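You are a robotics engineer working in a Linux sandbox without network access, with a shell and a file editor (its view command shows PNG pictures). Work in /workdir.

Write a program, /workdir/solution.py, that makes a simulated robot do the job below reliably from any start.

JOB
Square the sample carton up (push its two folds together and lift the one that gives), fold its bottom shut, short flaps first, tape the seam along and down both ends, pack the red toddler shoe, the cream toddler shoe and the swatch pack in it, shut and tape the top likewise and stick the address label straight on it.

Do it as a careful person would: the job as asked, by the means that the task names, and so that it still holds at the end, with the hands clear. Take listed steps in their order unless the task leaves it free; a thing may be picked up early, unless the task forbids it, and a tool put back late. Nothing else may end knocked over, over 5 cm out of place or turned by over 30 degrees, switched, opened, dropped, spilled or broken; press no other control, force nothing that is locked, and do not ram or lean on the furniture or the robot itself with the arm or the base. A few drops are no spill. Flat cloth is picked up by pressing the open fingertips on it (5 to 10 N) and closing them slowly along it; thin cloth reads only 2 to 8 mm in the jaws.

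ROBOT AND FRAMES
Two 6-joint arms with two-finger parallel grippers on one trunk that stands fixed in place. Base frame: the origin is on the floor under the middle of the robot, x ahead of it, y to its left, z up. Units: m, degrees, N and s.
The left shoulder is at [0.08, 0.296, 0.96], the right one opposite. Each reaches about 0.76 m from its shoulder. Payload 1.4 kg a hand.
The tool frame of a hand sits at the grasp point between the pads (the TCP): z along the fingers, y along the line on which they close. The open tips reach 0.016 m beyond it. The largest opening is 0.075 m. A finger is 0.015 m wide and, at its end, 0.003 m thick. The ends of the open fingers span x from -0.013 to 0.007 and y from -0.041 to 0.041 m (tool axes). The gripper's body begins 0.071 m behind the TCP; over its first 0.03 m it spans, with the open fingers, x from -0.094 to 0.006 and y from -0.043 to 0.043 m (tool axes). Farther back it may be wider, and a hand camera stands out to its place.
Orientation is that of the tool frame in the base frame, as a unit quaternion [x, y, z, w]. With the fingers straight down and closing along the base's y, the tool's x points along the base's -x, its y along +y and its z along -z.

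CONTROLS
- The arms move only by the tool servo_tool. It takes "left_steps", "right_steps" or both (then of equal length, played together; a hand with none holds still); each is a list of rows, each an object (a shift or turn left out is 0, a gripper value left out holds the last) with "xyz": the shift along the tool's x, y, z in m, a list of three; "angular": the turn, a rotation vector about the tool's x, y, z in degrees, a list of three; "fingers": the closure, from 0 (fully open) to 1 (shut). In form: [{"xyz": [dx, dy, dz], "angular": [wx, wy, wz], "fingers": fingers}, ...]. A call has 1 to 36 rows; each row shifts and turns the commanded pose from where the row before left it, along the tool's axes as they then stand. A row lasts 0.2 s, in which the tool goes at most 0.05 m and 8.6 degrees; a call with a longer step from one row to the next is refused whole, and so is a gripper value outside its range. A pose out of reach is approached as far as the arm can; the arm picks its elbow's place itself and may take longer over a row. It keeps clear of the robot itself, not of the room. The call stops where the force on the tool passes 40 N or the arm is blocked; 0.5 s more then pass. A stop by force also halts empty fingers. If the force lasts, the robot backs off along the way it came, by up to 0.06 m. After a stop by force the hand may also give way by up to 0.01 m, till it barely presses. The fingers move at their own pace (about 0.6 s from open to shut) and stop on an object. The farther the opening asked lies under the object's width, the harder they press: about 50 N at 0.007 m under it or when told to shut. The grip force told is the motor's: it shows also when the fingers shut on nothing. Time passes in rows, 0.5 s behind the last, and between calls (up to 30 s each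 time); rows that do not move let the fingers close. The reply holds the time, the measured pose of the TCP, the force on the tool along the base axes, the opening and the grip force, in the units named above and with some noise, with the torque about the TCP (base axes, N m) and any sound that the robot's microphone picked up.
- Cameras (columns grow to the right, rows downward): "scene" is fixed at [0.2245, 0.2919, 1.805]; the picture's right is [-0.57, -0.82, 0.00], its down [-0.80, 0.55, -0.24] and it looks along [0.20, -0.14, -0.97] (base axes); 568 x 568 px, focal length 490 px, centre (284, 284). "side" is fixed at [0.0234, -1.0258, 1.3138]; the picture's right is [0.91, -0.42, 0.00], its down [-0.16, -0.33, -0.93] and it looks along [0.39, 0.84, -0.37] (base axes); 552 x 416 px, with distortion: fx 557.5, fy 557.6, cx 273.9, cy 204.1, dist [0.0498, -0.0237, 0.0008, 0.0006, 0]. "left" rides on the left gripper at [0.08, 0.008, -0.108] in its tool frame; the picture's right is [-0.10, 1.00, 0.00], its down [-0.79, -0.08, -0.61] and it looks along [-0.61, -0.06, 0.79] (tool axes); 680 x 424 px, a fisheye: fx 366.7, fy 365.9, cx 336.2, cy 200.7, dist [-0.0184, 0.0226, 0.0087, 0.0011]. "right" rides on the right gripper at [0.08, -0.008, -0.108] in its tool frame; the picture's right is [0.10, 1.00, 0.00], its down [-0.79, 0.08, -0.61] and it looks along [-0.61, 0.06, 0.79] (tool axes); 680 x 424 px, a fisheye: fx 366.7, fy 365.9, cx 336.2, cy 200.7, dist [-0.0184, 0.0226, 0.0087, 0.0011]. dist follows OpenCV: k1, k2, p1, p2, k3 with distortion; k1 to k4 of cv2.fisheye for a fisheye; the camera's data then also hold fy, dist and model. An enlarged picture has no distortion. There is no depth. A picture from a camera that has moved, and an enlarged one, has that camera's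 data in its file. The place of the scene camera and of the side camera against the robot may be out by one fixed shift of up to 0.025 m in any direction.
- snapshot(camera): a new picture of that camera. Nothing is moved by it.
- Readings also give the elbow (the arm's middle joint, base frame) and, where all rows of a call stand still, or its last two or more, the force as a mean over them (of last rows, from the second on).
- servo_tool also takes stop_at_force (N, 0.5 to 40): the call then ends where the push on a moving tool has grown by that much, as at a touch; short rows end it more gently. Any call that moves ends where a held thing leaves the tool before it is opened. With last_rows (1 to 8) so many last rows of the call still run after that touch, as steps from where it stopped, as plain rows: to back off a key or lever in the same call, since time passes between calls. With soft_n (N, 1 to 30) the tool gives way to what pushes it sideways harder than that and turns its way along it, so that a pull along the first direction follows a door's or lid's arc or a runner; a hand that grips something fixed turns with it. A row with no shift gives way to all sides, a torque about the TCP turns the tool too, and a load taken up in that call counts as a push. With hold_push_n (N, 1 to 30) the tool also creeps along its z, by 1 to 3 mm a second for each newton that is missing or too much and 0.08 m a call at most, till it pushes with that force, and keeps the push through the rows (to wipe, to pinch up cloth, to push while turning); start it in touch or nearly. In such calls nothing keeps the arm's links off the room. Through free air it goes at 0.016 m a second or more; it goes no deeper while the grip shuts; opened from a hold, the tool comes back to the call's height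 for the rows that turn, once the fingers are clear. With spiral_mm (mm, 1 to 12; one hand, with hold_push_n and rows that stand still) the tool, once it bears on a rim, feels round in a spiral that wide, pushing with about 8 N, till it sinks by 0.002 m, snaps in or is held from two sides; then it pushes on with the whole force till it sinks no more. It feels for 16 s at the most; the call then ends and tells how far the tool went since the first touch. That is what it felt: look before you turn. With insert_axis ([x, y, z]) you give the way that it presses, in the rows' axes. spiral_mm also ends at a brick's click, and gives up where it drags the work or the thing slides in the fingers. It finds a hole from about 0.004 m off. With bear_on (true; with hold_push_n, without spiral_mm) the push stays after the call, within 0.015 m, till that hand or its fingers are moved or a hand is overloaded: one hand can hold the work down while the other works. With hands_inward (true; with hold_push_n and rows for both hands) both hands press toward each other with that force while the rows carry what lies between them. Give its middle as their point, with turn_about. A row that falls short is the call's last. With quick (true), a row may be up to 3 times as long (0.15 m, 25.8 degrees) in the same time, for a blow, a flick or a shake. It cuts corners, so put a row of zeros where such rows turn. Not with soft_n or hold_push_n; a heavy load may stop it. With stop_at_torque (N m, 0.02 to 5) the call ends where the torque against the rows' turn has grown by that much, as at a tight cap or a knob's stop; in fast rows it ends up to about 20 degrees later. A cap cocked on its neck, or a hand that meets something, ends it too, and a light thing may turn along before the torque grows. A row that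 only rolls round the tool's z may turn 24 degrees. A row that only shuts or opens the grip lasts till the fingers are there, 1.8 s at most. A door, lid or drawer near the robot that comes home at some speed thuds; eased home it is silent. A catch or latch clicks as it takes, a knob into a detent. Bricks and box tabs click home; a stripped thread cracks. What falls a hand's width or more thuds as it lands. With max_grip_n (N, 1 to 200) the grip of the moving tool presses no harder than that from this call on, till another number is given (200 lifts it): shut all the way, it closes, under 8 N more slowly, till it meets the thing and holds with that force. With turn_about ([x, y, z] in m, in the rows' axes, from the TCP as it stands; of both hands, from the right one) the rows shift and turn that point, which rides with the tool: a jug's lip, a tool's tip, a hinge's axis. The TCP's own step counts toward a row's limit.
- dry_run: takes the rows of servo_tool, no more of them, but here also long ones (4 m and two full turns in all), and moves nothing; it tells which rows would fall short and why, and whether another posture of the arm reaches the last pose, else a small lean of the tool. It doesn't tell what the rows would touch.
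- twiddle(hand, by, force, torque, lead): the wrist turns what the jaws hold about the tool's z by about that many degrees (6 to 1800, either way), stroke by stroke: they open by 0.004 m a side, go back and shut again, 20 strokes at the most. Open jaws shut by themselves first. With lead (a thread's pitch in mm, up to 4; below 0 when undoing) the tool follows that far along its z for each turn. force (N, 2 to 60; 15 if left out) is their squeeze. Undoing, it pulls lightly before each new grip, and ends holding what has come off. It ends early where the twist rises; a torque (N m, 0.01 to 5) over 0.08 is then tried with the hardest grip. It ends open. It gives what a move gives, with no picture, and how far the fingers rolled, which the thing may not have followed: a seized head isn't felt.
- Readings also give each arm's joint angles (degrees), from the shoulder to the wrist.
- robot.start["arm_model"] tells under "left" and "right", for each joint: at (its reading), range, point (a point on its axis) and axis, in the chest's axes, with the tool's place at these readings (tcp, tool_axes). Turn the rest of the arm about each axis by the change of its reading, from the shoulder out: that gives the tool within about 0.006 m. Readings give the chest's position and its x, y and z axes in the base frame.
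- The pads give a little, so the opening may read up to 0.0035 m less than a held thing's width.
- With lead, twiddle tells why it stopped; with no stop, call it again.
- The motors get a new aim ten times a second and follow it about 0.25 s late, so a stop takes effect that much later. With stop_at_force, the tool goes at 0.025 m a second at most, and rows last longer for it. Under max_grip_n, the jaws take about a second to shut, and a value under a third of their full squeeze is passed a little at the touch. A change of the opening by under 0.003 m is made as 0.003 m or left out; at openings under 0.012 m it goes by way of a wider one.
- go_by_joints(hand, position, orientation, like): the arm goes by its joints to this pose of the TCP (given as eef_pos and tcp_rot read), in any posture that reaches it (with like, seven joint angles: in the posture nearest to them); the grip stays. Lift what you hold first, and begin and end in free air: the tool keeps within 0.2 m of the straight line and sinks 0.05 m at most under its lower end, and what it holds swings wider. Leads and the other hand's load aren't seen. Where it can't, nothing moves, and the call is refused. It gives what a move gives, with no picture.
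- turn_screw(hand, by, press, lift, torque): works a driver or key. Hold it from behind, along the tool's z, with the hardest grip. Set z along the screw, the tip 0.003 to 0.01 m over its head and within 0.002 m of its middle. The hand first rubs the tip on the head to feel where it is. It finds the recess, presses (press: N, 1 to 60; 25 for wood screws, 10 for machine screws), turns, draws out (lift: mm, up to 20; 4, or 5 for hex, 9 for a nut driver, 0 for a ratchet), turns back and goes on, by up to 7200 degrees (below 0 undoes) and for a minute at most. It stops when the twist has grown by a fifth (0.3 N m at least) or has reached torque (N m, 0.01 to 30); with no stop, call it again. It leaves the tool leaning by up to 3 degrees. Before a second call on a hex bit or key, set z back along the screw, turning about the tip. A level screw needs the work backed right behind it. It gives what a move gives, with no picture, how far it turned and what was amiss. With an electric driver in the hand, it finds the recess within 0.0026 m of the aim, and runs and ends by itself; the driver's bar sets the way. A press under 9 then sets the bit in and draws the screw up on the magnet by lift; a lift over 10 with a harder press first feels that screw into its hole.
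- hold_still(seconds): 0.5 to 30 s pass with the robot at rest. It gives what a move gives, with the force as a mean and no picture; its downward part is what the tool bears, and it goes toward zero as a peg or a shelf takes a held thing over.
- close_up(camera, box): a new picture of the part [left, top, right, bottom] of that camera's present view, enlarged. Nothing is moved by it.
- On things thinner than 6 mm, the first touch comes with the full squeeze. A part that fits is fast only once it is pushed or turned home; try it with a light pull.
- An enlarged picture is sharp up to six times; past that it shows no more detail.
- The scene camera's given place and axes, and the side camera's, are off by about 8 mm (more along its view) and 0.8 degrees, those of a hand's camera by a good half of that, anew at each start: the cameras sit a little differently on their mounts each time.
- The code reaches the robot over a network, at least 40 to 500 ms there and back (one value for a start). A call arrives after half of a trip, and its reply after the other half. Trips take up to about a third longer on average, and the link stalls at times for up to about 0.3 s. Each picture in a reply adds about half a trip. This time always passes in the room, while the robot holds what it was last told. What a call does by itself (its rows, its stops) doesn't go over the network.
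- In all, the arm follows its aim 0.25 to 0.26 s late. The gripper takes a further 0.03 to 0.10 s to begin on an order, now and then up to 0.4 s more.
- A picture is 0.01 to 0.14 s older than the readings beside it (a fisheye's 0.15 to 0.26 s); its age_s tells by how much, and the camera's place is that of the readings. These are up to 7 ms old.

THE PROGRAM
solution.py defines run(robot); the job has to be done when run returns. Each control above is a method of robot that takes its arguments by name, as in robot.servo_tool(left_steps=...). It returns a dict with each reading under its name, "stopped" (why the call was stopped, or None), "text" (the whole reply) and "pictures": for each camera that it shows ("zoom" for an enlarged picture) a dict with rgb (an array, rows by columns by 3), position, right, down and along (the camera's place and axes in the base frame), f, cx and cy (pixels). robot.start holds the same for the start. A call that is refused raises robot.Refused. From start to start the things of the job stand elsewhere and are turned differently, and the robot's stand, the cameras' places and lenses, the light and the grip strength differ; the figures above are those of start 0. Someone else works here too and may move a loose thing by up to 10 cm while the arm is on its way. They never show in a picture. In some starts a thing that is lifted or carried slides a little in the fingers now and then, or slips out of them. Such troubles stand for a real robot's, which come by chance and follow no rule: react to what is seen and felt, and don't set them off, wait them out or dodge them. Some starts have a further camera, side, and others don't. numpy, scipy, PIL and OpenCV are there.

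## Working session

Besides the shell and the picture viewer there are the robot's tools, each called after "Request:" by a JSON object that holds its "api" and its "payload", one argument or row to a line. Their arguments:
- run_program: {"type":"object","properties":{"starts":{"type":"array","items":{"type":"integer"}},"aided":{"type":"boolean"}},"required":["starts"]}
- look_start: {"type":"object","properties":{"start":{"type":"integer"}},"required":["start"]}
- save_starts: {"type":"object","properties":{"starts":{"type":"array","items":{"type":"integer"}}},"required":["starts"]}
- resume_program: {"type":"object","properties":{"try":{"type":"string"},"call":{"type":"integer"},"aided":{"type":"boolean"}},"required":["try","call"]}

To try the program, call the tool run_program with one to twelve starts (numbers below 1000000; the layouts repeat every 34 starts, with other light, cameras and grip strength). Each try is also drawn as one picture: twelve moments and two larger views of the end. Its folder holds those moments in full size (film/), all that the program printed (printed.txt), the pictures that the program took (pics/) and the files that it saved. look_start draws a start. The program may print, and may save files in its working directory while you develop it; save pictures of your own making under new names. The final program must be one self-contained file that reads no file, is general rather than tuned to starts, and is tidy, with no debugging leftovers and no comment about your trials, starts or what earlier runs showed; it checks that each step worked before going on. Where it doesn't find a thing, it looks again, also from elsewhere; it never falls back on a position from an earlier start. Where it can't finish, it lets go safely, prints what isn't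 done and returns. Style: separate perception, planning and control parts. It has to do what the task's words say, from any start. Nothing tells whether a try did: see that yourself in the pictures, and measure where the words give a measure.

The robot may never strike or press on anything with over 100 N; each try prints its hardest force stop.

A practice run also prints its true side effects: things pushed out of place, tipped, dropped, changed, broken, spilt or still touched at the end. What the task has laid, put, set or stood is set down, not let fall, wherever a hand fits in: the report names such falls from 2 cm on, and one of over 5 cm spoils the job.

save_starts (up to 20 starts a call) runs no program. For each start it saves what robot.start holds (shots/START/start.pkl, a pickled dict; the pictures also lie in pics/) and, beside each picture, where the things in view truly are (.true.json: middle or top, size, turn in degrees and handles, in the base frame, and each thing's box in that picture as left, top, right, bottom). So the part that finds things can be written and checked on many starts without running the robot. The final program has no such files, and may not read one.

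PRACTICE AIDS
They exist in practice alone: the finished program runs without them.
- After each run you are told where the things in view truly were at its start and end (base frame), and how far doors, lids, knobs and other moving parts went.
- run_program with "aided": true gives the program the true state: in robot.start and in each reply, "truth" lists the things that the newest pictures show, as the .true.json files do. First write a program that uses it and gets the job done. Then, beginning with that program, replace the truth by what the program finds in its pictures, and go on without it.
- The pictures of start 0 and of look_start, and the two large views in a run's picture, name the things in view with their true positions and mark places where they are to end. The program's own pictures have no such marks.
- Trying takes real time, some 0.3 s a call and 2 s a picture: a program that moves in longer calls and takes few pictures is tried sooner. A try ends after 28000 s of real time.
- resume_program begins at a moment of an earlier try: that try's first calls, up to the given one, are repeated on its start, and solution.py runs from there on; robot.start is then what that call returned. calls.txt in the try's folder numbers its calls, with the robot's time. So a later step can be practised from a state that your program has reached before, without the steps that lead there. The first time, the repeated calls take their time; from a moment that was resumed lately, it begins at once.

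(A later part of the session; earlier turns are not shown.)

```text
truly, at the start (base frame, m): toddler shoe middle [0.395, 0.512, 0.762], turned -162.0 degrees; sample carton inside top [0.405, 0.054, 0.828], turned -84.0 degrees; toddler shoe middle [0.423, 0.388, 0.763], turned -142.0 degrees; swatch pack middle [0.622, 0.432, 0.752], turned -39.0 degrees; address label middle [0.586, -0.396, 0.815], turned -77.0 degrees; sample carton front bottom flap middle [0.356, 0.049, 0.742], turned to 0.0 degrees (shut 90.0, open 0.0); sample carton left bottom flap middle [0.356, 0.084, 0.749], turned to 0.0 degrees (shut 90.0, open 0.0); sample carton back bottom flap middle [0.373, -0.12, 0.752], turned to 0.0 degrees (shut 90.0, open 0.0); sample carton right bottom flap middle [0.38, -0.155, 0.745], turned to -0.0 degrees (shut 90.0, open 0.0); sample carton left wall middle [0.446, 0.093, 0.749], turned to 2.0 degrees (shut 90.0, open 0.0); sample carton back wall middle [0.466, -0.111, 0.752], turned to 178.0 degrees (shut 90.0, open 0.0); sample carton right wall middle [0.47, -0.146, 0.745], turned to 2.0 degrees (shut 90.0, open 0.0); sample carton left top flap middle [0.535, 0.102, 0.749], turned to 0.0 degrees (shut 90.0, open 0.0); sample carton front top flap middle [0.543, 0.068, 0.742], turned to 0.0 degrees (shut 90.0, open 0.0); sample carton back top flap middle [0.559, -0.101, 0.752], turned to 0.0 degrees (shut 90.0, open 0.0); sample carton right top flap middle [0.559, -0.137, 0.745], turned to -0.0 degrees (shut 90.0, open 0.0)
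truly, at the end (base frame, m): sample carton middle [0.368, -0.137, 0.792], turned 69.0 degrees; toddler shoe middle [0.436, -0.127, 0.768], turned -109.0 degrees; sample carton inside top [0.449, -0.168, 0.748], turned 69.0 degrees; toddler shoe middle [0.491, -0.151, 0.768], turned -115.0 degrees; swatch pack middle [0.419, -0.242, 0.76], turned -110.0 degrees; address label middle [0.424, -0.131, 0.845], turned -19.0 degrees; sample carton left wall middle [0.406, -0.281, 0.792], turned to 89.6 degrees (shut 90.0, open 0.0); sample carton left top flap middle [0.421, -0.241, 0.839], turned to 89.9 degrees (shut 90.0, open 0.0); cream jar middle [0.427, -0.767, 0.763], turned -85.0 degrees
truly, parts that move: sample carton front bottom flap turns from 90 (shut) to 0 (open) degrees: 0 at the start, -0.6 to 90.8 on the way, 90 at the end; sample carton left bottom flap turns from 90 (shut) to 0 (open) degrees: 0 at the start, 0 to 158.3 on the way, 89.7 at the end; sample carton back bottom flap turns from 90 (shut) to 0 (open) degrees: 0 at the start, -6.7 to 90.7 on the way, 90 at the end; sample carton right bottom flap turns from 90 (shut) to 0 (open) degrees: -0 at the start, -0 to 158.4 on the way, 89.7 at the end; sample carton left wall turns from 90 (shut) to 0 (open) degrees: 2 at the start, 2 to 135 on the way, 89.6 at the end; sample carton back wall turns from 90 (shut) to 0 (open) degrees: 178 at the start, 45 to 178 on the way, 90.4 at the end; sample carton right wall turns from 90 (shut) to 0 (open) degrees: 2 at the start, 2 to 135 on the way, 89.6 at the end; sample carton left top flap turns from 90 (shut) to 0 (open) degrees: 0 at the start, -0.9 to 114.5 on the way, 89.9 at the end
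Trying again: a long flap stands up again.
Trying again: a long flap stands up again.
Trying again: what the fingers held has left them.
The carton is packed, taped and labelled.

start 178: the program ran to its end; ended at 1448 s after 507 calls; force stops 0; side effects: none; picture: runs/086_start178/film.png
truly, at the start (base frame, m): toddler shoe middle [0.318, 0.349, 0.762], turned 1.0 degrees; sample carton inside top [0.34, 0.043, 0.828], turned -91.0 degrees; toddler shoe middle [0.535, 0.468, 0.763], turned -95.0 degrees; swatch pack middle [0.447, 0.458, 0.752], turned -164.0 degrees; address label middle [0.345, -0.347, 0.815], turned -91.0 degrees; label feeder middle [0.371, -0.347, 0.777], turned -91.0 degrees; sample carton right bottom flap middle [0.292, -0.161, 0.745], turned to -0.0 degrees (shut 90.0, open 0.0); sample carton right wall middle [0.382, -0.162, 0.745], turned to 2.0 degrees (shut 90.0, open 0.0); sample carton back bottom flap middle [0.289, -0.126, 0.752], turned to 0.0 degrees (shut 90.0, open 0.0); sample carton back wall middle [0.383, -0.127, 0.752], turned to 178.0 degrees (shut 90.0, open 0.0); sample carton back top flap middle [0.476, -0.128, 0.752], turned to 0.0 degrees (shut 90.0, open 0.0); cream jar middle [0.244, -0.741, 0.763], turned -91.0 degrees; red tape gun middle [0.4, 0.232, 0.769], turned 9.0 degrees; buffing brush middle [0.321, -0.777, 0.761], turned -87.0 degrees
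truly, at the end (base frame, m): sample carton middle [0.368, -0.054, 0.792], turned 62.0 degrees; toddler shoe middle [0.432, -0.045, 0.768], turned 59.0 degrees; sample carton inside top [0.445, -0.095, 0.748], turned 62.0 degrees; toddler shoe middle [0.496, -0.073, 0.768], turned -117.0 degrees; swatch pack middle [0.405, -0.166, 0.76], turned 61.0 degrees; address label middle [0.407, -0.079, 0.845], turned -31.0 degrees; cream jar middle [0.244, -0.741, 0.763], turned -91.0 degrees; label feeder middle [0.371, -0.347, 0.777], turned -91.0 degrees; buffing brush middle [0.321, -0.777, 0.761], turned -87.0 degrees; cream jar middle [0.243, -0.821, 0.763], turned -91.0 degrees; sample carton left wall middle [0.386, -0.204, 0.792], turned to 90.7 degrees (shut 90.0, open 0.0)
truly, parts that move: sample carton right bottom flap turns from 90 (shut) to 0 (open) degrees: -0 at the start, -0 to 163.8 on the way, 89.7 at the end; sample carton right wall turns from 90 (shut) to 0 (open) degrees: 2 at the start, 2 to 135 on the way, 90.7 at the end; sample carton back bottom flap turns from 90 (shut) to 0 (open) degrees: 0 at the start, -5.4 to 90.7 on the way, 90 at the end; sample carton back wall turns from 90 (shut) to 0 (open) degrees: 178 at the start, 45 to 178 on the way, 89.3 at the end; sample carton back top flap turns from 90 (shut) to 0 (open) degrees: 0 at the start, -1.5 to 90.3 on the way, 90.1 at the end; sample carton left bottom flap turns from 90 (shut) to 0 (open) degrees: 0 at the start, 0 to 160.5 on the way, 89.7 at the end; sample carton front bottom flap turns from 90 (shut) to 0 (open) degrees: 0 at the start, 0 to 90.7 on the way, 90 at the end; sample carton left wall turns from 90 (shut) to 0 (open) degrees: 2 at the start, 2 to 135 on the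 way, 90.7 at the end
The carton is packed, taped and labelled.

start 179: the program ran to its end; ended at 1390 s after 534 calls; force stops 0; side effects: none; picture: runs/086_start179/film.png
truly, at the start (base frame, m): toddler shoe middle [0.387, 0.256, 0.762], turned -6.0 degrees; sample carton inside top [0.429, -0.037, 0.828], turned -111.0 degrees; toddler shoe middle [0.562, 0.297, 0.763], turned -11.0 degrees; swatch pack middle [0.367, 0.369, 0.752], turned -173.0 degrees; address label middle [0.35, -0.445, 0.815], turned -98.0 degrees; label feeder middle [0.376, -0.448, 0.777], turned -98.0 degrees; sample carton right wall middle [0.397, -0.244, 0.745], turned to 2.0 degrees (shut 90.0, open 0.0); sample carton right bottom flap middle [0.313, -0.212, 0.745], turned to -0.0 degrees (shut 90.0, open 0.0); sample carton back wall middle [0.41, -0.211, 0.752], turned to 178.0 degrees (shut 90.0, open 0.0); sample carton back bottom flap middle [0.322, -0.178, 0.752], turned to 0.0 degrees (shut 90.0, open 0.0); sample carton right top flap middle [0.481, -0.276, 0.745], turned to -0.0 degrees (shut 90.0, open 0.0); sample carton back top flap middle [0.497, -0.245, 0.752], turned to 0.0 degrees (shut 90.0, open 0.0)
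truly, at the end (base frame, m): sample carton middle [0.337, -0.103, 0.792], turned 56.0 degrees; toddler shoe middle [0.404, -0.096, 0.768], turned 54.0 degrees; sample carton inside top [0.409, -0.151, 0.748], turned 56.0 degrees; toddler shoe middle [0.46, -0.128, 0.769], turned 54.0 degrees; swatch pack middle [0.367, -0.212, 0.76], turned 58.0 degrees; address label middle [0.377, -0.125, 0.845], turned -33.0 degrees; label feeder middle [0.376, -0.448, 0.777], turned -98.0 degrees; sample carton left wall middle [0.341, -0.251, 0.792], turned to 88.9 degrees (shut 90.0, open 0.0); sample carton left top flap middle [0.365, -0.215, 0.839], turned to 89.9 degrees (shut 90.0, open 0.0); cream jar middle [0.284, -0.837, 0.763], turned -92.0 degrees; sample carton left bottom flap middle [0.365, -0.215, 0.745], turned to 89.7 degrees (shut 90.0, open 0.0)
truly, parts that move: sample carton right wall turns from 90 (shut) to 0 (open) degrees: 2 at the start, 2 to 135 on the way, 88.9 at the end; sample carton right bottom flap turns from 90 (shut) to 0 (open) degrees: -0 at the start, -0 to 165 on the way, 89.7 at the end; sample carton back wall turns from 90 (shut) to 0 (open) degrees: 178 at the start, 45 to 178 on the way, 91.1 at the end; sample carton back bottom flap turns from 90 (shut) to 0 (open) degrees: 0 at the start, -6.1 to 90.7 on the way, 90 at the end; sample carton right top flap turns from 90 (shut) to 0 (open) degrees: -0 at the start, -0.1 to 114.4 on the way, 89.9 at the end; sample carton back top flap turns from 90 (shut) to 0 (open) degrees: 0 at the start, -1.5 to 90.3 on the way, 90.2 at the end; sample carton left bottom flap turns from 90 (shut) to 0 (open) degrees: 0 at the start, 0 to 148.4 on the way, 89.7 at the end; sample carton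 front bottom flap turns from 90 (shut) to 0 (open) degrees: 0 at the start, 0 to 90.6 on the way, 90 at the end
The carton is packed, taped and labelled.

start 180: the program ran to its end; ended at 1509 s after 556 calls; force stops 0; side effects: none; picture: runs/086_start180/film.png
truly, at the start (base frame, m): toddler shoe middle [0.318, 0.299, 0.762], turned 175.0 degrees; sample carton inside top [0.302, -0.075, 0.828], turned -97.0 degrees; toddler shoe middle [0.48, 0.311, 0.763], turned 55.0 degrees; swatch pack middle [0.625, 0.227, 0.752], turned 16.0 degrees; address label middle [0.284, -0.442, 0.815], turned -93.0 degrees; sample carton left wall middle [0.35, -0.045, 0.749], turned to 2.0 degrees (shut 90.0, open 0.0); sample carton left bottom flap middle [0.261, -0.035, 0.749], turned to 0.0 degrees (shut 90.0, open 0.0); sample carton front bottom flap middle [0.253, -0.07, 0.742], turned to 0.0 degrees (shut 90.0, open 0.0); sample carton left top flap middle [0.439, -0.056, 0.749], turned to 0.0 degrees (shut 90.0, open 0.0); sample carton front top flap middle [0.439, -0.091, 0.742], turned to 0.0 degrees (shut 90.0, open 0.0); sample carton back wall middle [0.327, -0.249, 0.752], turned to 178.0 degrees (shut 90.0, open 0.0); sample carton back bottom flap middle [0.234, -0.238, 0.752], turned to 0.0 degrees (shut 90.0, open 0.0); sample carton back top flap middle [0.42, -0.26, 0.752], turned to 0.0 degrees (shut 90.0, open 0.0); red tape gun middle [0.408, 0.106, 0.769], turned 4.0 degrees; label feeder middle [0.31, -0.443, 0.777], turned -93.0 degrees; carton leaflet middle [0.722, -0.114, 0.873], turned -101.0 degrees
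truly, at the end (base frame, m): sample carton middle [0.325, -0.12, 0.792], turned 55.0 degrees; toddler shoe middle [0.385, -0.128, 0.768], turned -130.0 degrees; sample carton inside top [0.396, -0.17, 0.748], turned 55.0 degrees; toddler shoe middle [0.445, -0.148, 0.768], turned -123.0 degrees; swatch pack middle [0.355, -0.24, 0.76], turned -125.0 degrees; address label middle [0.364, -0.144, 0.845], turned -34.0 degrees; label feeder middle [0.31, -0.443, 0.777], turned -93.0 degrees; sample carton left wall middle [0.326, -0.27, 0.792], turned to 90.1 degrees (shut 90.0, open 0.0); sample carton left top flap middle [0.351, -0.234, 0.839], turned to 89.9 degrees (shut 90.0, open 0.0); cream jar middle [0.154, -0.846, 0.763], turned -96.0 degrees; sample carton left bottom flap middle [0.351, -0.234, 0.745], turned to 89.7 degrees (shut 90.0, open 0.0)
truly, parts that move: sample carton left wall turns from 90 (shut) to 0 (open) degrees: 2 at the start, 2 to 135 on the way, 90.1 at the end; sample carton left bottom flap turns from 90 (shut) to 0 (open) degrees: 0 at the start, 0 to 153.2 on the way, 89.7 at the end; sample carton front bottom flap turns from 90 (shut) to 0 (open) degrees: 0 at the start, 0 to 90.7 on the way, 90 at the end; sample carton left top flap turns from 90 (shut) to 0 (open) degrees: 0 at the start, -1.5 to 110.3 on the way, 89.9 at the end; sample carton front top flap turns from 90 (shut) to 0 (open) degrees: 0 at the start, -3.2 to 90.3 on the way, 90 at the end; sample carton back wall turns from 90 (shut) to 0 (open) degrees: 178 at the start, 45 to 178 on the way, 89.9 at the end; sample carton back bottom flap turns from 90 (shut) to 0 (open) degrees: 0 at the start, -5.7 to 90.6 on the way, 90 at the end; sample carton back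 top flap turns from 90 (shut) to 0 (open) degrees: 0 at the start, -2.6 to 90.3 on the way, 90.1 at the end
Trying again: a long flap stands up again.
The carton is packed, taped and labelled.

start 181: the program ran to its end; ended at 1779 s after 640 calls; force stops 0; side effects: none; picture: runs/086_start181/film.png
truly, at the start (base frame, m): toddler shoe middle [0.376, 0.325, 0.762], turned -4.0 degrees; sample carton inside top [0.426, -0.021, 0.828], turned -99.0 degrees; toddler shoe middle [0.399, 0.449, 0.763], turned 105.0 degrees; swatch pack middle [0.597, 0.436, 0.752], turned 135.0 degrees; address label middle [0.497, -0.405, 0.815], turned -115.0 degrees; red tape gun middle [0.468, 0.16, 0.769], turned 14.0 degrees; label feeder middle [0.521, -0.416, 0.777], turned -115.0 degrees; sample carton right bottom flap middle [0.35, -0.217, 0.745], turned to -0.0 degrees (shut 90.0, open 0.0); sample carton left bottom flap middle [0.387, 0.02, 0.749], turned to 0.0 degrees (shut 90.0, open 0.0); sample carton back bottom flap middle [0.352, -0.182, 0.752], turned to 0.0 degrees (shut 90.0, open 0.0); sample carton right wall middle [0.439, -0.231, 0.745], turned to 2.0 degrees (shut 90.0, open 0.0); sample carton front bottom flap middle [0.378, -0.014, 0.742], turned to 0.0 degrees (shut 90.0, open 0.0); sample carton back wall middle [0.444, -0.196, 0.752], turned to 178.0 degrees (shut 90.0, open 0.0); sample carton left wall middle [0.476, 0.006, 0.749], turned to 2.0 degrees (shut 90.0, open 0.0); sample carton back top flap middle [0.537, -0.21, 0.752], turned to 0.0 degrees (shut 90.0, open 0.0); sample carton left top flap middle [0.565, -0.007, 0.749], turned to 0.0 degrees (shut 90.0, open 0.0)
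truly, at the end (base frame, m): sample carton middle [0.35, -0.166, 0.792], turned 74.0 degrees; toddler shoe middle [0.409, -0.138, 0.768], turned 75.0 degrees; sample carton inside top [0.433, -0.19, 0.748], turned 74.0 degrees; toddler shoe middle [0.469, -0.17, 0.768], turned -108.0 degrees; swatch pack middle [0.413, -0.267, 0.76], turned 76.0 degrees; address label middle [0.404, -0.152, 0.845], turned -16.0 degrees; sample carton left wall middle [0.399, -0.306, 0.792], turned to 89.5 degrees (shut 90.0, open 0.0); sample carton left top flap middle [0.411, -0.265, 0.839], turned to 89.9 degrees (shut 90.0, open 0.0); cream jar middle [0.301, -0.808, 0.763], turned -92.0 degrees; label feeder middle [0.521, -0.416, 0.777], turned -115.0 degrees; sample carton front top flap middle [0.391, -0.178, 0.843], turned to 90.1 degrees (shut 90.0, open 0.0); sample carton left bottom flap middle [0.411, -0.265, 0.745], turned to 89.7 degrees (shut 90.0, open 0.0)
truly, parts that move: sample carton right bottom flap turns from 90 (shut) to 0 (open) degrees: -0 at the start, -0 to 164 on the way, 89.7 at the end; sample carton left bottom flap turns from 90 (shut) to 0 (open) degrees: 0 at the start, 0 to 152.7 on the way, 89.7 at the end; sample carton back bottom flap turns from 90 (shut) to 0 (open) degrees: 0 at the start, -8.3 to 90.8 on the way, 90 at the end; sample carton right wall turns from 90 (shut) to 0 (open) degrees: 2 at the start, 2 to 135 on the way, 89.5 at the end; sample carton front bottom flap turns from 90 (shut) to 0 (open) degrees: 0 at the start, 0 to 90.9 on the way, 90 at the end; sample carton back wall turns from 90 (shut) to 0 (open) degrees: 178 at the start, 45 to 178 on the way, 90.5 at the end; sample carton left wall turns from 90 (shut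) to 0 (open) degrees: 2 at the start, 2 to 135 on the way, 89.5 at the end; sample carton back top flap turns from 90 (shut) to 0 (open) degrees: 0 at the start, -2 to 90.3 on the way, 90.2 at the end
Trying again: what the fingers held has left them.
Trying again: what the fingers held has left them.
Trying again: a hand does not get to its place.
The carton is packed, taped and labelled.
```

```bash
cd /workdir; cat an/ends2.py; cd an && python3 ends2.py 086; ls ../runs/086_start172 ../runs/086_start172/film; ls ../runs/086_start172/pics | wc -l; ls -t ../pics | head -3
```

```text
from ends import *
def slides(d):
    return [(float(l.split()[2]),float(l.split()[4])) for l in open(d+'/trace.txt') if 'HELD' in l]
if __name__=='__main__':
    from multiprocessing import Pool
    D=[d for r in sys.argv[1:] for d in sorted(glob.glob('../runs/%s_start*'%r))]
    for d,S in zip(D,Pool(2).map(one,D)):
        for s,h in zip(S,slides(d)):
            c=s['calls']; f=lambda i,k:'%4d'%c[i][2][k] if len(c)>i and c[i][2] is not None else '   -'
            print(s['run'],'%4.1f %5.1f'%h,'| lat',*[f(i,1) for i in range(4)],'| run',*[f(i,0) for i in range(4)],'| lag run',*['%3d'%x[1][0] for x in c[1:4]],'lat',*['%3d'%x[1][1] for x in c[1:4]],'| rips',''.join(str(x[4])+'s'*x[5] for x in c[:4]),''.join(str(x[4])+'s'*x[5] for x in c[4:]),'| leg lat',f(6,1),f(len(c)-2,1),'z',f(5,2),f(len(c)-2,2),s.get('msg','')[:18])
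ERR FileNotFoundError [Errno 2] No such file or directory: '/workdir/runs/086_start172/log.pkl' <module>:7 <module>:7 map:367 get:774 raise self._value
../runs/086_start172:
calls.txt
film
film.png
pics
printed.txt
solution.py

../runs/086_start172/film:
00_0s.png
01_36s.png
02_84s.png
03_130s.png
04_201s.png
05_336s.png
06_479s.png
07_736s.png
08_863s.png
09_1011s.png
10_1245s.png
11_1443s.png
178
a.png
b.png
m_scene.png
```

View /workdir/runs/086_start175/film.png

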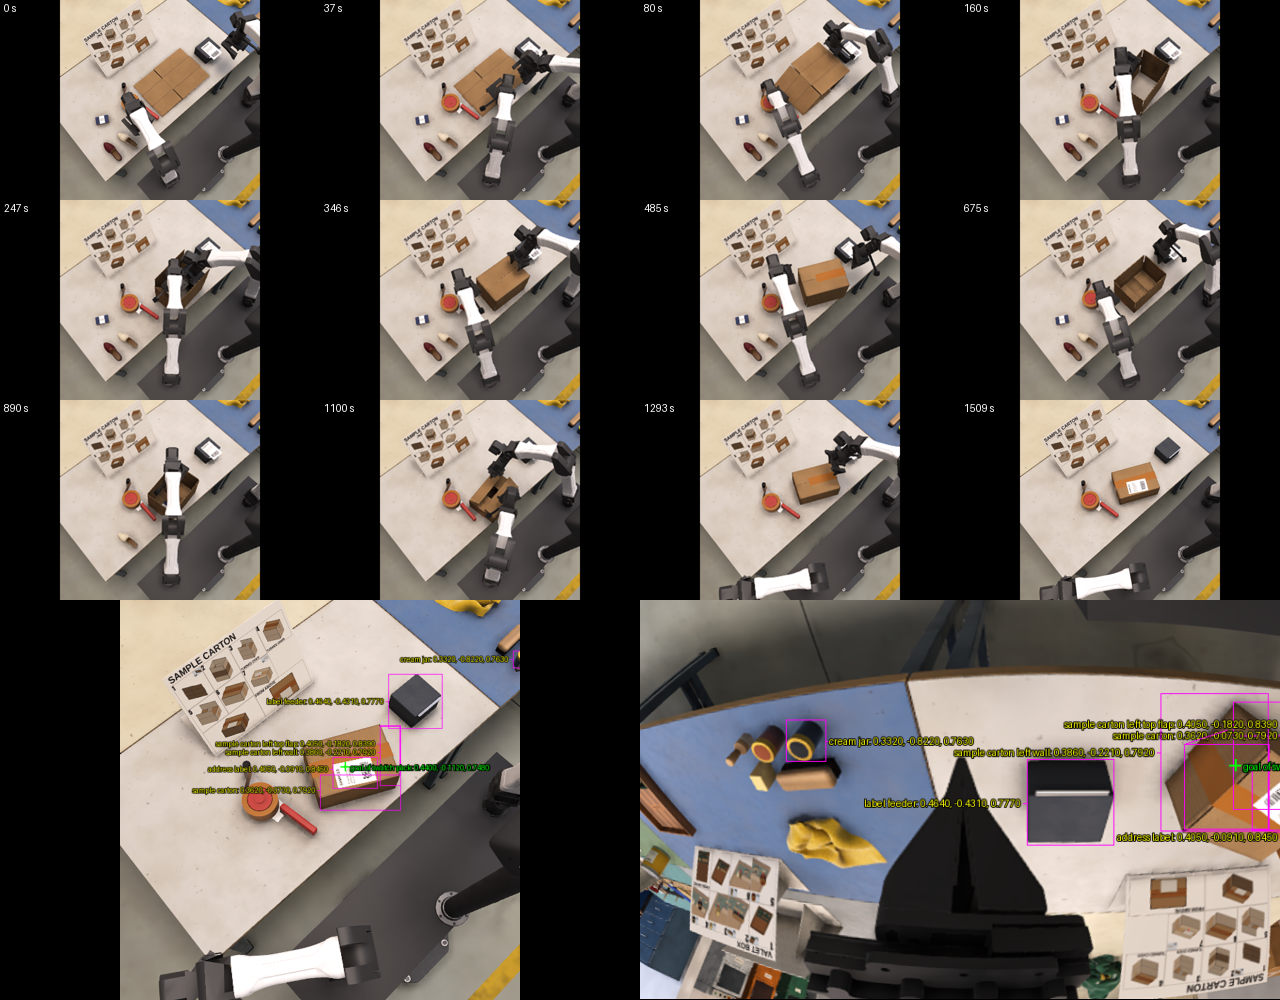

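```bash
cd /workdir && cat an/up.py | head -40; cat an/pp.py; ls runs/086_start175/pics | tail -30; tail -5 runs/086_start175/calls.txt; cmp solution.py runs/086_start175/solution.py && echo same
```

```text
"""looks from an unaided run's pics"""
from pl import *
import json,glob,cv2
def pic(run,n):
    f=glob.glob(f'/workdir/runs/{run}/pics/{n:03d}_*.png' if isinstance(n,int) else f'/workdir/runs/{run}/pics/{n}.png')[0]
    d=json.load(open(f[:-4]+'.json')); d['rgb']=cv2.imread(f)[...,::-1].copy(); return View(d)
def ulook(run,n): return Look(pic(run,n),table_white(pic(run,'000_scene')))
"""pp.py cols size RUN_startS:n,n  -> sheet of an unaided run's pictures"""
import sys,glob,cv2,numpy as np
ims=[]; w=int(sys.argv[2]); cols=int(sys.argv[1])
for a in sys.argv[3:]:
    r,ns=a.split(':')
    for n in ns.split(','):
        im=cv2.imread(glob.glob(f'/workdir/runs/{r}/pics/{int(n):03d}_*.png')[0]); im=cv2.resize(im,(w,w),interpolation=cv2.INTER_AREA)
        cv2.putText(im,r[9:]+':'+n,(4,16),0,.5,(0,255,255),1); ims.append(im)
ims+=[ims[0]*0]*(-len(ims)%cols); cv2.imwrite('/workdir/pics/a.png',np.vstack([np.hstack(ims[i:i+cols]) for i in range(0,len(ims),cols)]))
475_zoom.json
475_zoom.png
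476_zoom.json
476_zoom.png
485_zoom.json
485_zoom.png
494_zoom.json
494_zoom.png
496_zoom.json
496_zoom.png
512_zoom.json
512_zoom.png
536_zoom.json
536_zoom.png
537_zoom.json
537_zoom.png
539_zoom.json
539_zoom.png
552_zoom.json
552_zoom.png
555_zoom.json
555_zoom.png
558_zoom.json
558_zoom.png
569_zoom.json
569_zoom.png
575_zoom.json
575_zoom.png
577_zoom.json
577_zoom.png
517 1498.8 s servo_tool
518 1500.6 s servo_tool
519 1500.8 s close_up
520 1508.4 s servo_tool
521 1508.7 s close_up
same
```

```bash
cd /workdir && cat src/e_job.py | sed -n 1,330p
```

```text
# ======================================================================================================
# JOB
# ======================================================================================================

FINDERS = {'gun': find_gun, 'label': find_label_on_feeder, 'red shoe': find_red_shoe, 'cream shoe': find_cream_shoe,
           'swatch pack': find_swatch}
SIGHTS = ((25, 30, 0), (0, 12, 0), (-5, 5, 45), (25, 10, 90), (5, 30, 90))
TRIES = 8
FLAP_BEGUN, FLAP_DOWN = 28, 40
ROLLER_SWAYS, GRASP_SWAYS = (0, 0.007, -0.007, 0.012, -0.012), (0, 0, 0.009, -0.009, 0.017, -0.017)


class GivenUp(Trouble):
    """A step has failed in all of its tries."""


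def retried(step):
    """A step that is begun anew after a mishap."""
    def tries(job, *arguments):
        for mishaps in itertools.count():
            job.mishaps = mishaps
            try:
                return step(job, *arguments)
            except GivenUp:
                raise
            except Trouble as trouble:
                if mishaps == TRIES - 1:
                    raise GivenUp(trouble) from trouble
                print(f'Trying again: {trouble}.')
            job.let_go()
            if job.carton:
                job.see_carton(job.carton, *job.hoped)

    return tries


def feasible(stroke, limit=2):
    if stroke.strain > limit:
        raise Trouble('the arms have no room for it')
    return stroke


def carry(phases, names, old, new):
    """Makes phases follow work that has gone from one place to another."""
    for name in names:
        phases[name] = {hand: [aim.carried(old, new) for aim in path] for hand, path in phases[name].items()}


class Missed(Trouble):
    """The fingers have shut on something of the wrong width."""


class Stubbed(Trouble):
    """A finger has come down on the thing that it was to pass."""


@dataclass
class Held:
    """A thing in a hand, with the phases that take it from its place and balls round it."""
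    name: str
    hand: str
    phases: dict
    balls: np.ndarray


@dataclass
class Trim:
    """What a way is shifted by after it has gone amiss: to either side in turn, farther on, and higher up."""
    offsets: tuple
    sways: int = 0
    farther: float = 0.0
    higher: float = 0.0

    @property
    def aside(self):
        return self.offsets[self.sways % len(self.offsets)]


class Job:
    def __init__(self, robot):
        self.arms, self.eyes = Arms(robot), Eyes(robot)
        self.bench = Bench((0, 1), {})
        self.carton = self.station = self.held = self.gun_home = None
        self.hoped, self.mishaps = [], 0
        self.flaps_free = self.strip_laid = self.gun_taken = False
        self.roller_trim, self.grasp_trim, self.label_bite = Trim(ROLLER_SWAYS), Trim(GRASP_SWAYS), 0.011

    def steps(self):
        return [('find the things', self.survey),
                ('square the carton up', self.square),
                ('stand it bottom up', self.stand_up),
                ('fold the short bottom flaps', partial(self.fold_short_flaps, 152)),
                ('fold the long bottom flaps', self.fold_long_flaps),
                ('tape the bottom', self.tape),
                ('lay the carton down', partial(self.tip, True)),
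                ('stand it on its bottom', partial(self.tip, False)),
                ('pack the swatch pack', partial(self.pack, 'swatch pack', (0.081, 0))),
                ('turn the free end to the right', self.turn_round),
                ('pack the red shoe', partial(self.pack, 'red shoe', (0.041, 0.034))),
                ('pack the cream shoe', partial(self.pack, 'cream shoe', (0.041, -0.031))),
                ('fold the short top flaps', partial(self.fold_short_flaps, 110)),
                ('fold the long top flaps', self.fold_long_flaps),
                ('tape the top', self.tape),
                ('stick the label on', self.stick_label),
                ('press the label down', self.press_label)]

    # --- Getting about ---

    def load(self, hand):
        return self.held.balls if self.held and self.held.hand == hand else NO_BALLS

    def balls(self, *hands):
        arms = self.arms
        return np.vstack([arm_balls(hand, arms.true_joints(hand), arms.opening(hand), self.load(hand)) for hand in hands or SIDE])

    def travel(self, goals):
        """Takes hands to their goals round all that stands in the way: together if they can, else one by one."""
        arms = self.arms
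        carried = [self.held.name] if self.held and self.held.name != 'label' else []
        boxes = self.bench.boxes(*carried) + (self.carton.boxes() if self.carton else [UNSEEN_THINGS])

        def route(hand, other):
            goal = goals[hand]
            return find_route(hand, arms.true_joints(hand), inverse(hand, goal.tcp, goal.axes)[0].clip(JOINT_LOW, JOINT_HIGH),
                              max(goal.opening, arms.opening(hand)), self.load(hand), boxes, other)

        def swept(hand, way):
            return arm_balls(hand, way, FULL_OPENING, self.load(hand))

        def aims(hand, way):
            """The fingers stay as they are until they are well away."""
            early = replace(goals[hand], opening=arms.aim[hand].opening)
            return [aim_of(hand, joints, early if index < len(way) / 2 else goals[hand]) for index, joints in enumerate(way)] + [goals[hand]]

        def follow(ways):
            every = 3 if max(np.abs(np.diff(way, axis=0)).max() for way in ways.values()) < 2.5 else 1
            arms.move({hand: aims(hand, way[every:-1:every]) for hand, way in ways.items()}, step=0.025 if self.held else 0.04, swing=8)

        if len(goals) == 2:
            ways = {hand: route(hand, NO_BALLS)[0] for hand in goals}
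            first, second = (swept(*item) for item in ways.items())
            gaps = gap_between(first, second)
            out_of_step = np.r_[gap_between(first[3:], second[:-3]), gap_between(first[:-3], second[3:])]
            if min(*gaps, *out_of_step) > min(0.03, gaps[0] - 0.003, gaps[-1] - 0.003):
                return follow(ways)
        for hand in sorted(goals, key=lambda hand: -SIDE[hand] * (goals[hand].tcp - arms.pose(hand)[0])[1]):
            follow({hand: route(hand, self.balls(of_hand(hand, 'right', 'left')))[0]})

    def stand_aside(self, *hands, swing=55):
        self.travel({hand: aside(hand, swing) for hand in hands or SIDE})

    def come(self, paths):
        self.travel({hand: path[0] for hand, path in paths.items()})
        if any(path[1:] for path in paths.values()):
            self.arms.move({hand: path[1:] or path for hand, path in paths.items()}, step=0.018)
        self.arms.settle(*paths)
        if any(np.linalg.norm(self.arms.lag(hand)) > 0.025 for hand in paths):
            raise Blocked('a hand does not get to its place')

    def ready(self, plan):
        """The stroke of a plan; the carton is first shifted if it overhangs the table or the arms have too little room."""
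        def in_place():
            planned, overhang = plan(self.carton, self.bench), -self.bench.room_for(self.carton)[0]
            return replace(planned, strain=max(planned.strain, min(overhang / 0.025, 1.9)))

        stroke = in_place()
        for _ in range(2):
            better = stroke if stroke.sound else best_place(plan, self.carton, self.bench)
            if better.strain > stroke.strain - 0.15:
                break
            self.shift(better.place)
            stroke = in_place()
        return feasible(stroke)

    def draw_back(self):
        """Both hands stop pushing and leave the work the way their fingers came."""
        def way_out(hand):
            aim, empty = self.arms.where(hand), not self.held or self.held.hand != hand
            if empty:
                aim = replace(aim, weight=0.0, opening=min(self.arms.opening(hand) + 0.008, FULL_OPENING))
            if isinstance(self.carton, Carton) and self.carton.upper == OPEN and self.carton.hollow().distance(aim.tcp) < -0.015:
                return [aim, aim.shifted(UP * (self.carton.rim + FLAP + 0.05 - aim.tcp[2]))]
            way = [aim.shifted(UP * up - aim.axes[:, 2] * back * empty) for up, back in ((0.004, 0.05), (0.04, 0.06))]
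            return [aim] + [clear for clear in way if inverse(hand, clear.tcp, clear.axes)[1] > 0]

        with suppress(Blocked):
            self.arms.work({hand: way_out(hand) for hand in SIDE})

    def let_go(self):
        """Frees the hands after a mishap; what they still hold goes back to its place."""
        for _ in range(3):
            if self.held and not self.holds(self.held.name, self.held.hand):
                self.held = None
            self.draw_back()
            with suppress(Blocked):
                if self.held:
                    self.put_back()
                return self.stand_aside()
        raise Trouble('the hands do not get free')

    # --- Looking ---

    def look(self, centre, radius):
        return self.eyes.zoom(centre, radius, self.balls())

    def hand_view(self, hand):
        return self.eyes.hand_view(hand, self.arms.pose(hand), self.arms.read_pose(hand))

    def see_carton(self, *states):
        """Finds the carton in one of these states, the first being the one expected."""
        self.carton = states[0]
        for swing, radius, least in ((None, 0.25, 0.86), (45, 0.28, 0.8), (85, 0.42, 0.62)):
            if swing:
                self.stand_aside(swing=swing)
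            look = self.look(at_height(self.carton.centre, TABLE + 0.08), radius + 0.04 * isinstance(self.carton, FlatCarton))
            found = find_carton(look, *states, least=least)
            if found:
                fallen = isinstance(found, Carton) and found.lying and found.shear < -82
                self.carton, self.hoped = found.flattened() if fallen else found, []
                return
        raise Trouble('the carton is not as it should be')

    def long_flap_angles(self):
        for swing in (None, 60, 95):
            if swing:
                self.stand_aside(swing=swing)
            look = self.look(self.carton.middle, 0.25)
            angles = [flap_angle(look, self.carton, way * self.carton.across) for way in (-1, 1)]
            if None not in angles:
                return angles
        raise Trouble('the flaps are not to be seen')

    def search(self, known):
        """Looks for a thing: where it was, then all over the table with the arms out of the way, then from the hands."""
        if known:
            yield self.look(known.centre, 0.2)
        for swing in (95, 60):
            self.stand_aside(swing=swing)
            if known:
                yield self.look(known.centre, 0.25)
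            yield from (self.look(np.array([x, y, TABLE]), 0.3) for y in (0.42, 0.15, -0.12, -0.4) for x in (0.44, 0.68))
        spots = [np.array([x, y, TABLE]) for y in (0.42, 0.17, -0.4) for x in (0.33, 0.46, 0.6)]
        for spot in [known.centre] + spots if known else spots:
            stroke = plan_peek(spot, self.bench, self.carton.boxes())
            if stroke.strain < 1:
                (hand,) = stroke.phases['come']
                self.come(stroke.phases['come'])
                yield self.eyes.from_above(self.hand_view(hand))

    def see_thing(self, name, looks=()):
        for look in itertools.chain(looks, self.search(self.bench.things.get(name))):
            found = FINDERS[name](look)
            if found:
                self.bench.things[name] = found
                return found
        raise Trouble(f'the {name} is nowhere to be seen')

    @retried
    def calibrate(self):
        arms, eyes = self.arms, self.eyes
        for swing in (70, 100):
            self.stand_aside(swing=swing)
            flat = find_flat_carton(eyes.overview(self.balls())) or find_flat_carton(self.look(np.array([0.45, -0.1, TABLE]), 0.4))
            if flat:
                break
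        else:
            raise Trouble('the carton is nowhere to be seen')
        hand_looks = {hand: [] for hand in SIDE}
        for angles in SIGHTS:
            stroke = plan_sight(flat, self.bench, *angles)
            with suppress(Blocked):
                if stroke.strain < 1.5:
                    self.come(stroke.phases['come'])
                    for hand in SIDE:
                        hand_looks[hand].append((eyes.as_read(hand), arms.joints(hand)))
        if len(hand_looks['left']) < 3:
            raise Trouble('the hands do not get a sight of the carton')
        self.stand_aside(swing=95)
        scene_look = self.look(flat.centre, 0.29)
        still = find_carton(scene_look, flat)
        if not still or np.linalg.norm(still.centre - flat.centre) > 0.012:
            raise Trouble('the carton has moved')
        calibration = Calibration(still, scene_look, hand_looks)
        if calibration.solve() < 0.55:
            raise Trouble('the cameras disagree about the carton')
        arms.correct(calibration.arm_error)
        eyes.scene_error, eyes.mount_error = calibration.scene_error, calibration.mount_error
        self.carton = calibration.flat

    def survey(self):
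        self.calibrate()
        self.bench.edge = find_table_edge(self.eyes.overview(self.balls()))
        looks = [self.look(np.array([0.46, y, TABLE]), 0.28) for y in (0.32, -0.38)]
        for name in FINDERS:
            self.see_thing(name, looks)
        self.gun_home = self.bench.things['gun']

    # --- Taking things ---

    def holds(self, name, hand):
        least, most = self.bench.things[name].GRIPPED
        return least < self.arms.opening(hand) < most

    def grasp(self, name, phases, widest=FULL_OPENING):
        arms, (hand,) = self.arms, phases['grasp']
        self.come(phases['reach'])
        arms.move(phases['grasp'], step=0.01)
        if np.linalg.norm(arms.lag(hand)) > 0.014:
            raise Stubbed(f'the fingers do not get round the {name}')
        arms.settle(hand)
        self.pinch(name, phases, widest)

    def pinch(self, name, phases, widest=FULL_OPENING):
        arms, (hand,) = self.arms, phases['grasp']
        arms.grip(hand, 0, self.bench.things[name].SQUEEZE)
        arms.wait(0.5)
        if not self.holds(name, hand) or arms.opening(hand) > widest:
            self.release(phases)
            raise Missed(f'the fingers missed the {name}')

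    def lift(self, held, paths, step=0.012):
        self.held = held
        self.arms.work(paths, step)
        if not self.holds(held.name, held.hand):
            raise Trouble(f'the {held.name} slipped out')

    def open_hand(self, hand, opening):
        self.arms.relieve(hand)
        self.arms.grip(hand, opening)
```

```bash
cd /workdir && args=""; for s in 162 166 172 173 174 175 176 177 178 179 180 181; do n=$(ls runs/086_start$s/pics/*_zoom.png | tail -1 | xargs basename | cut -d_ -f1); args="$args 086_start$s:$n"; done; python3 an/pp.py 4 440 $args
```

```text
(no output)
```

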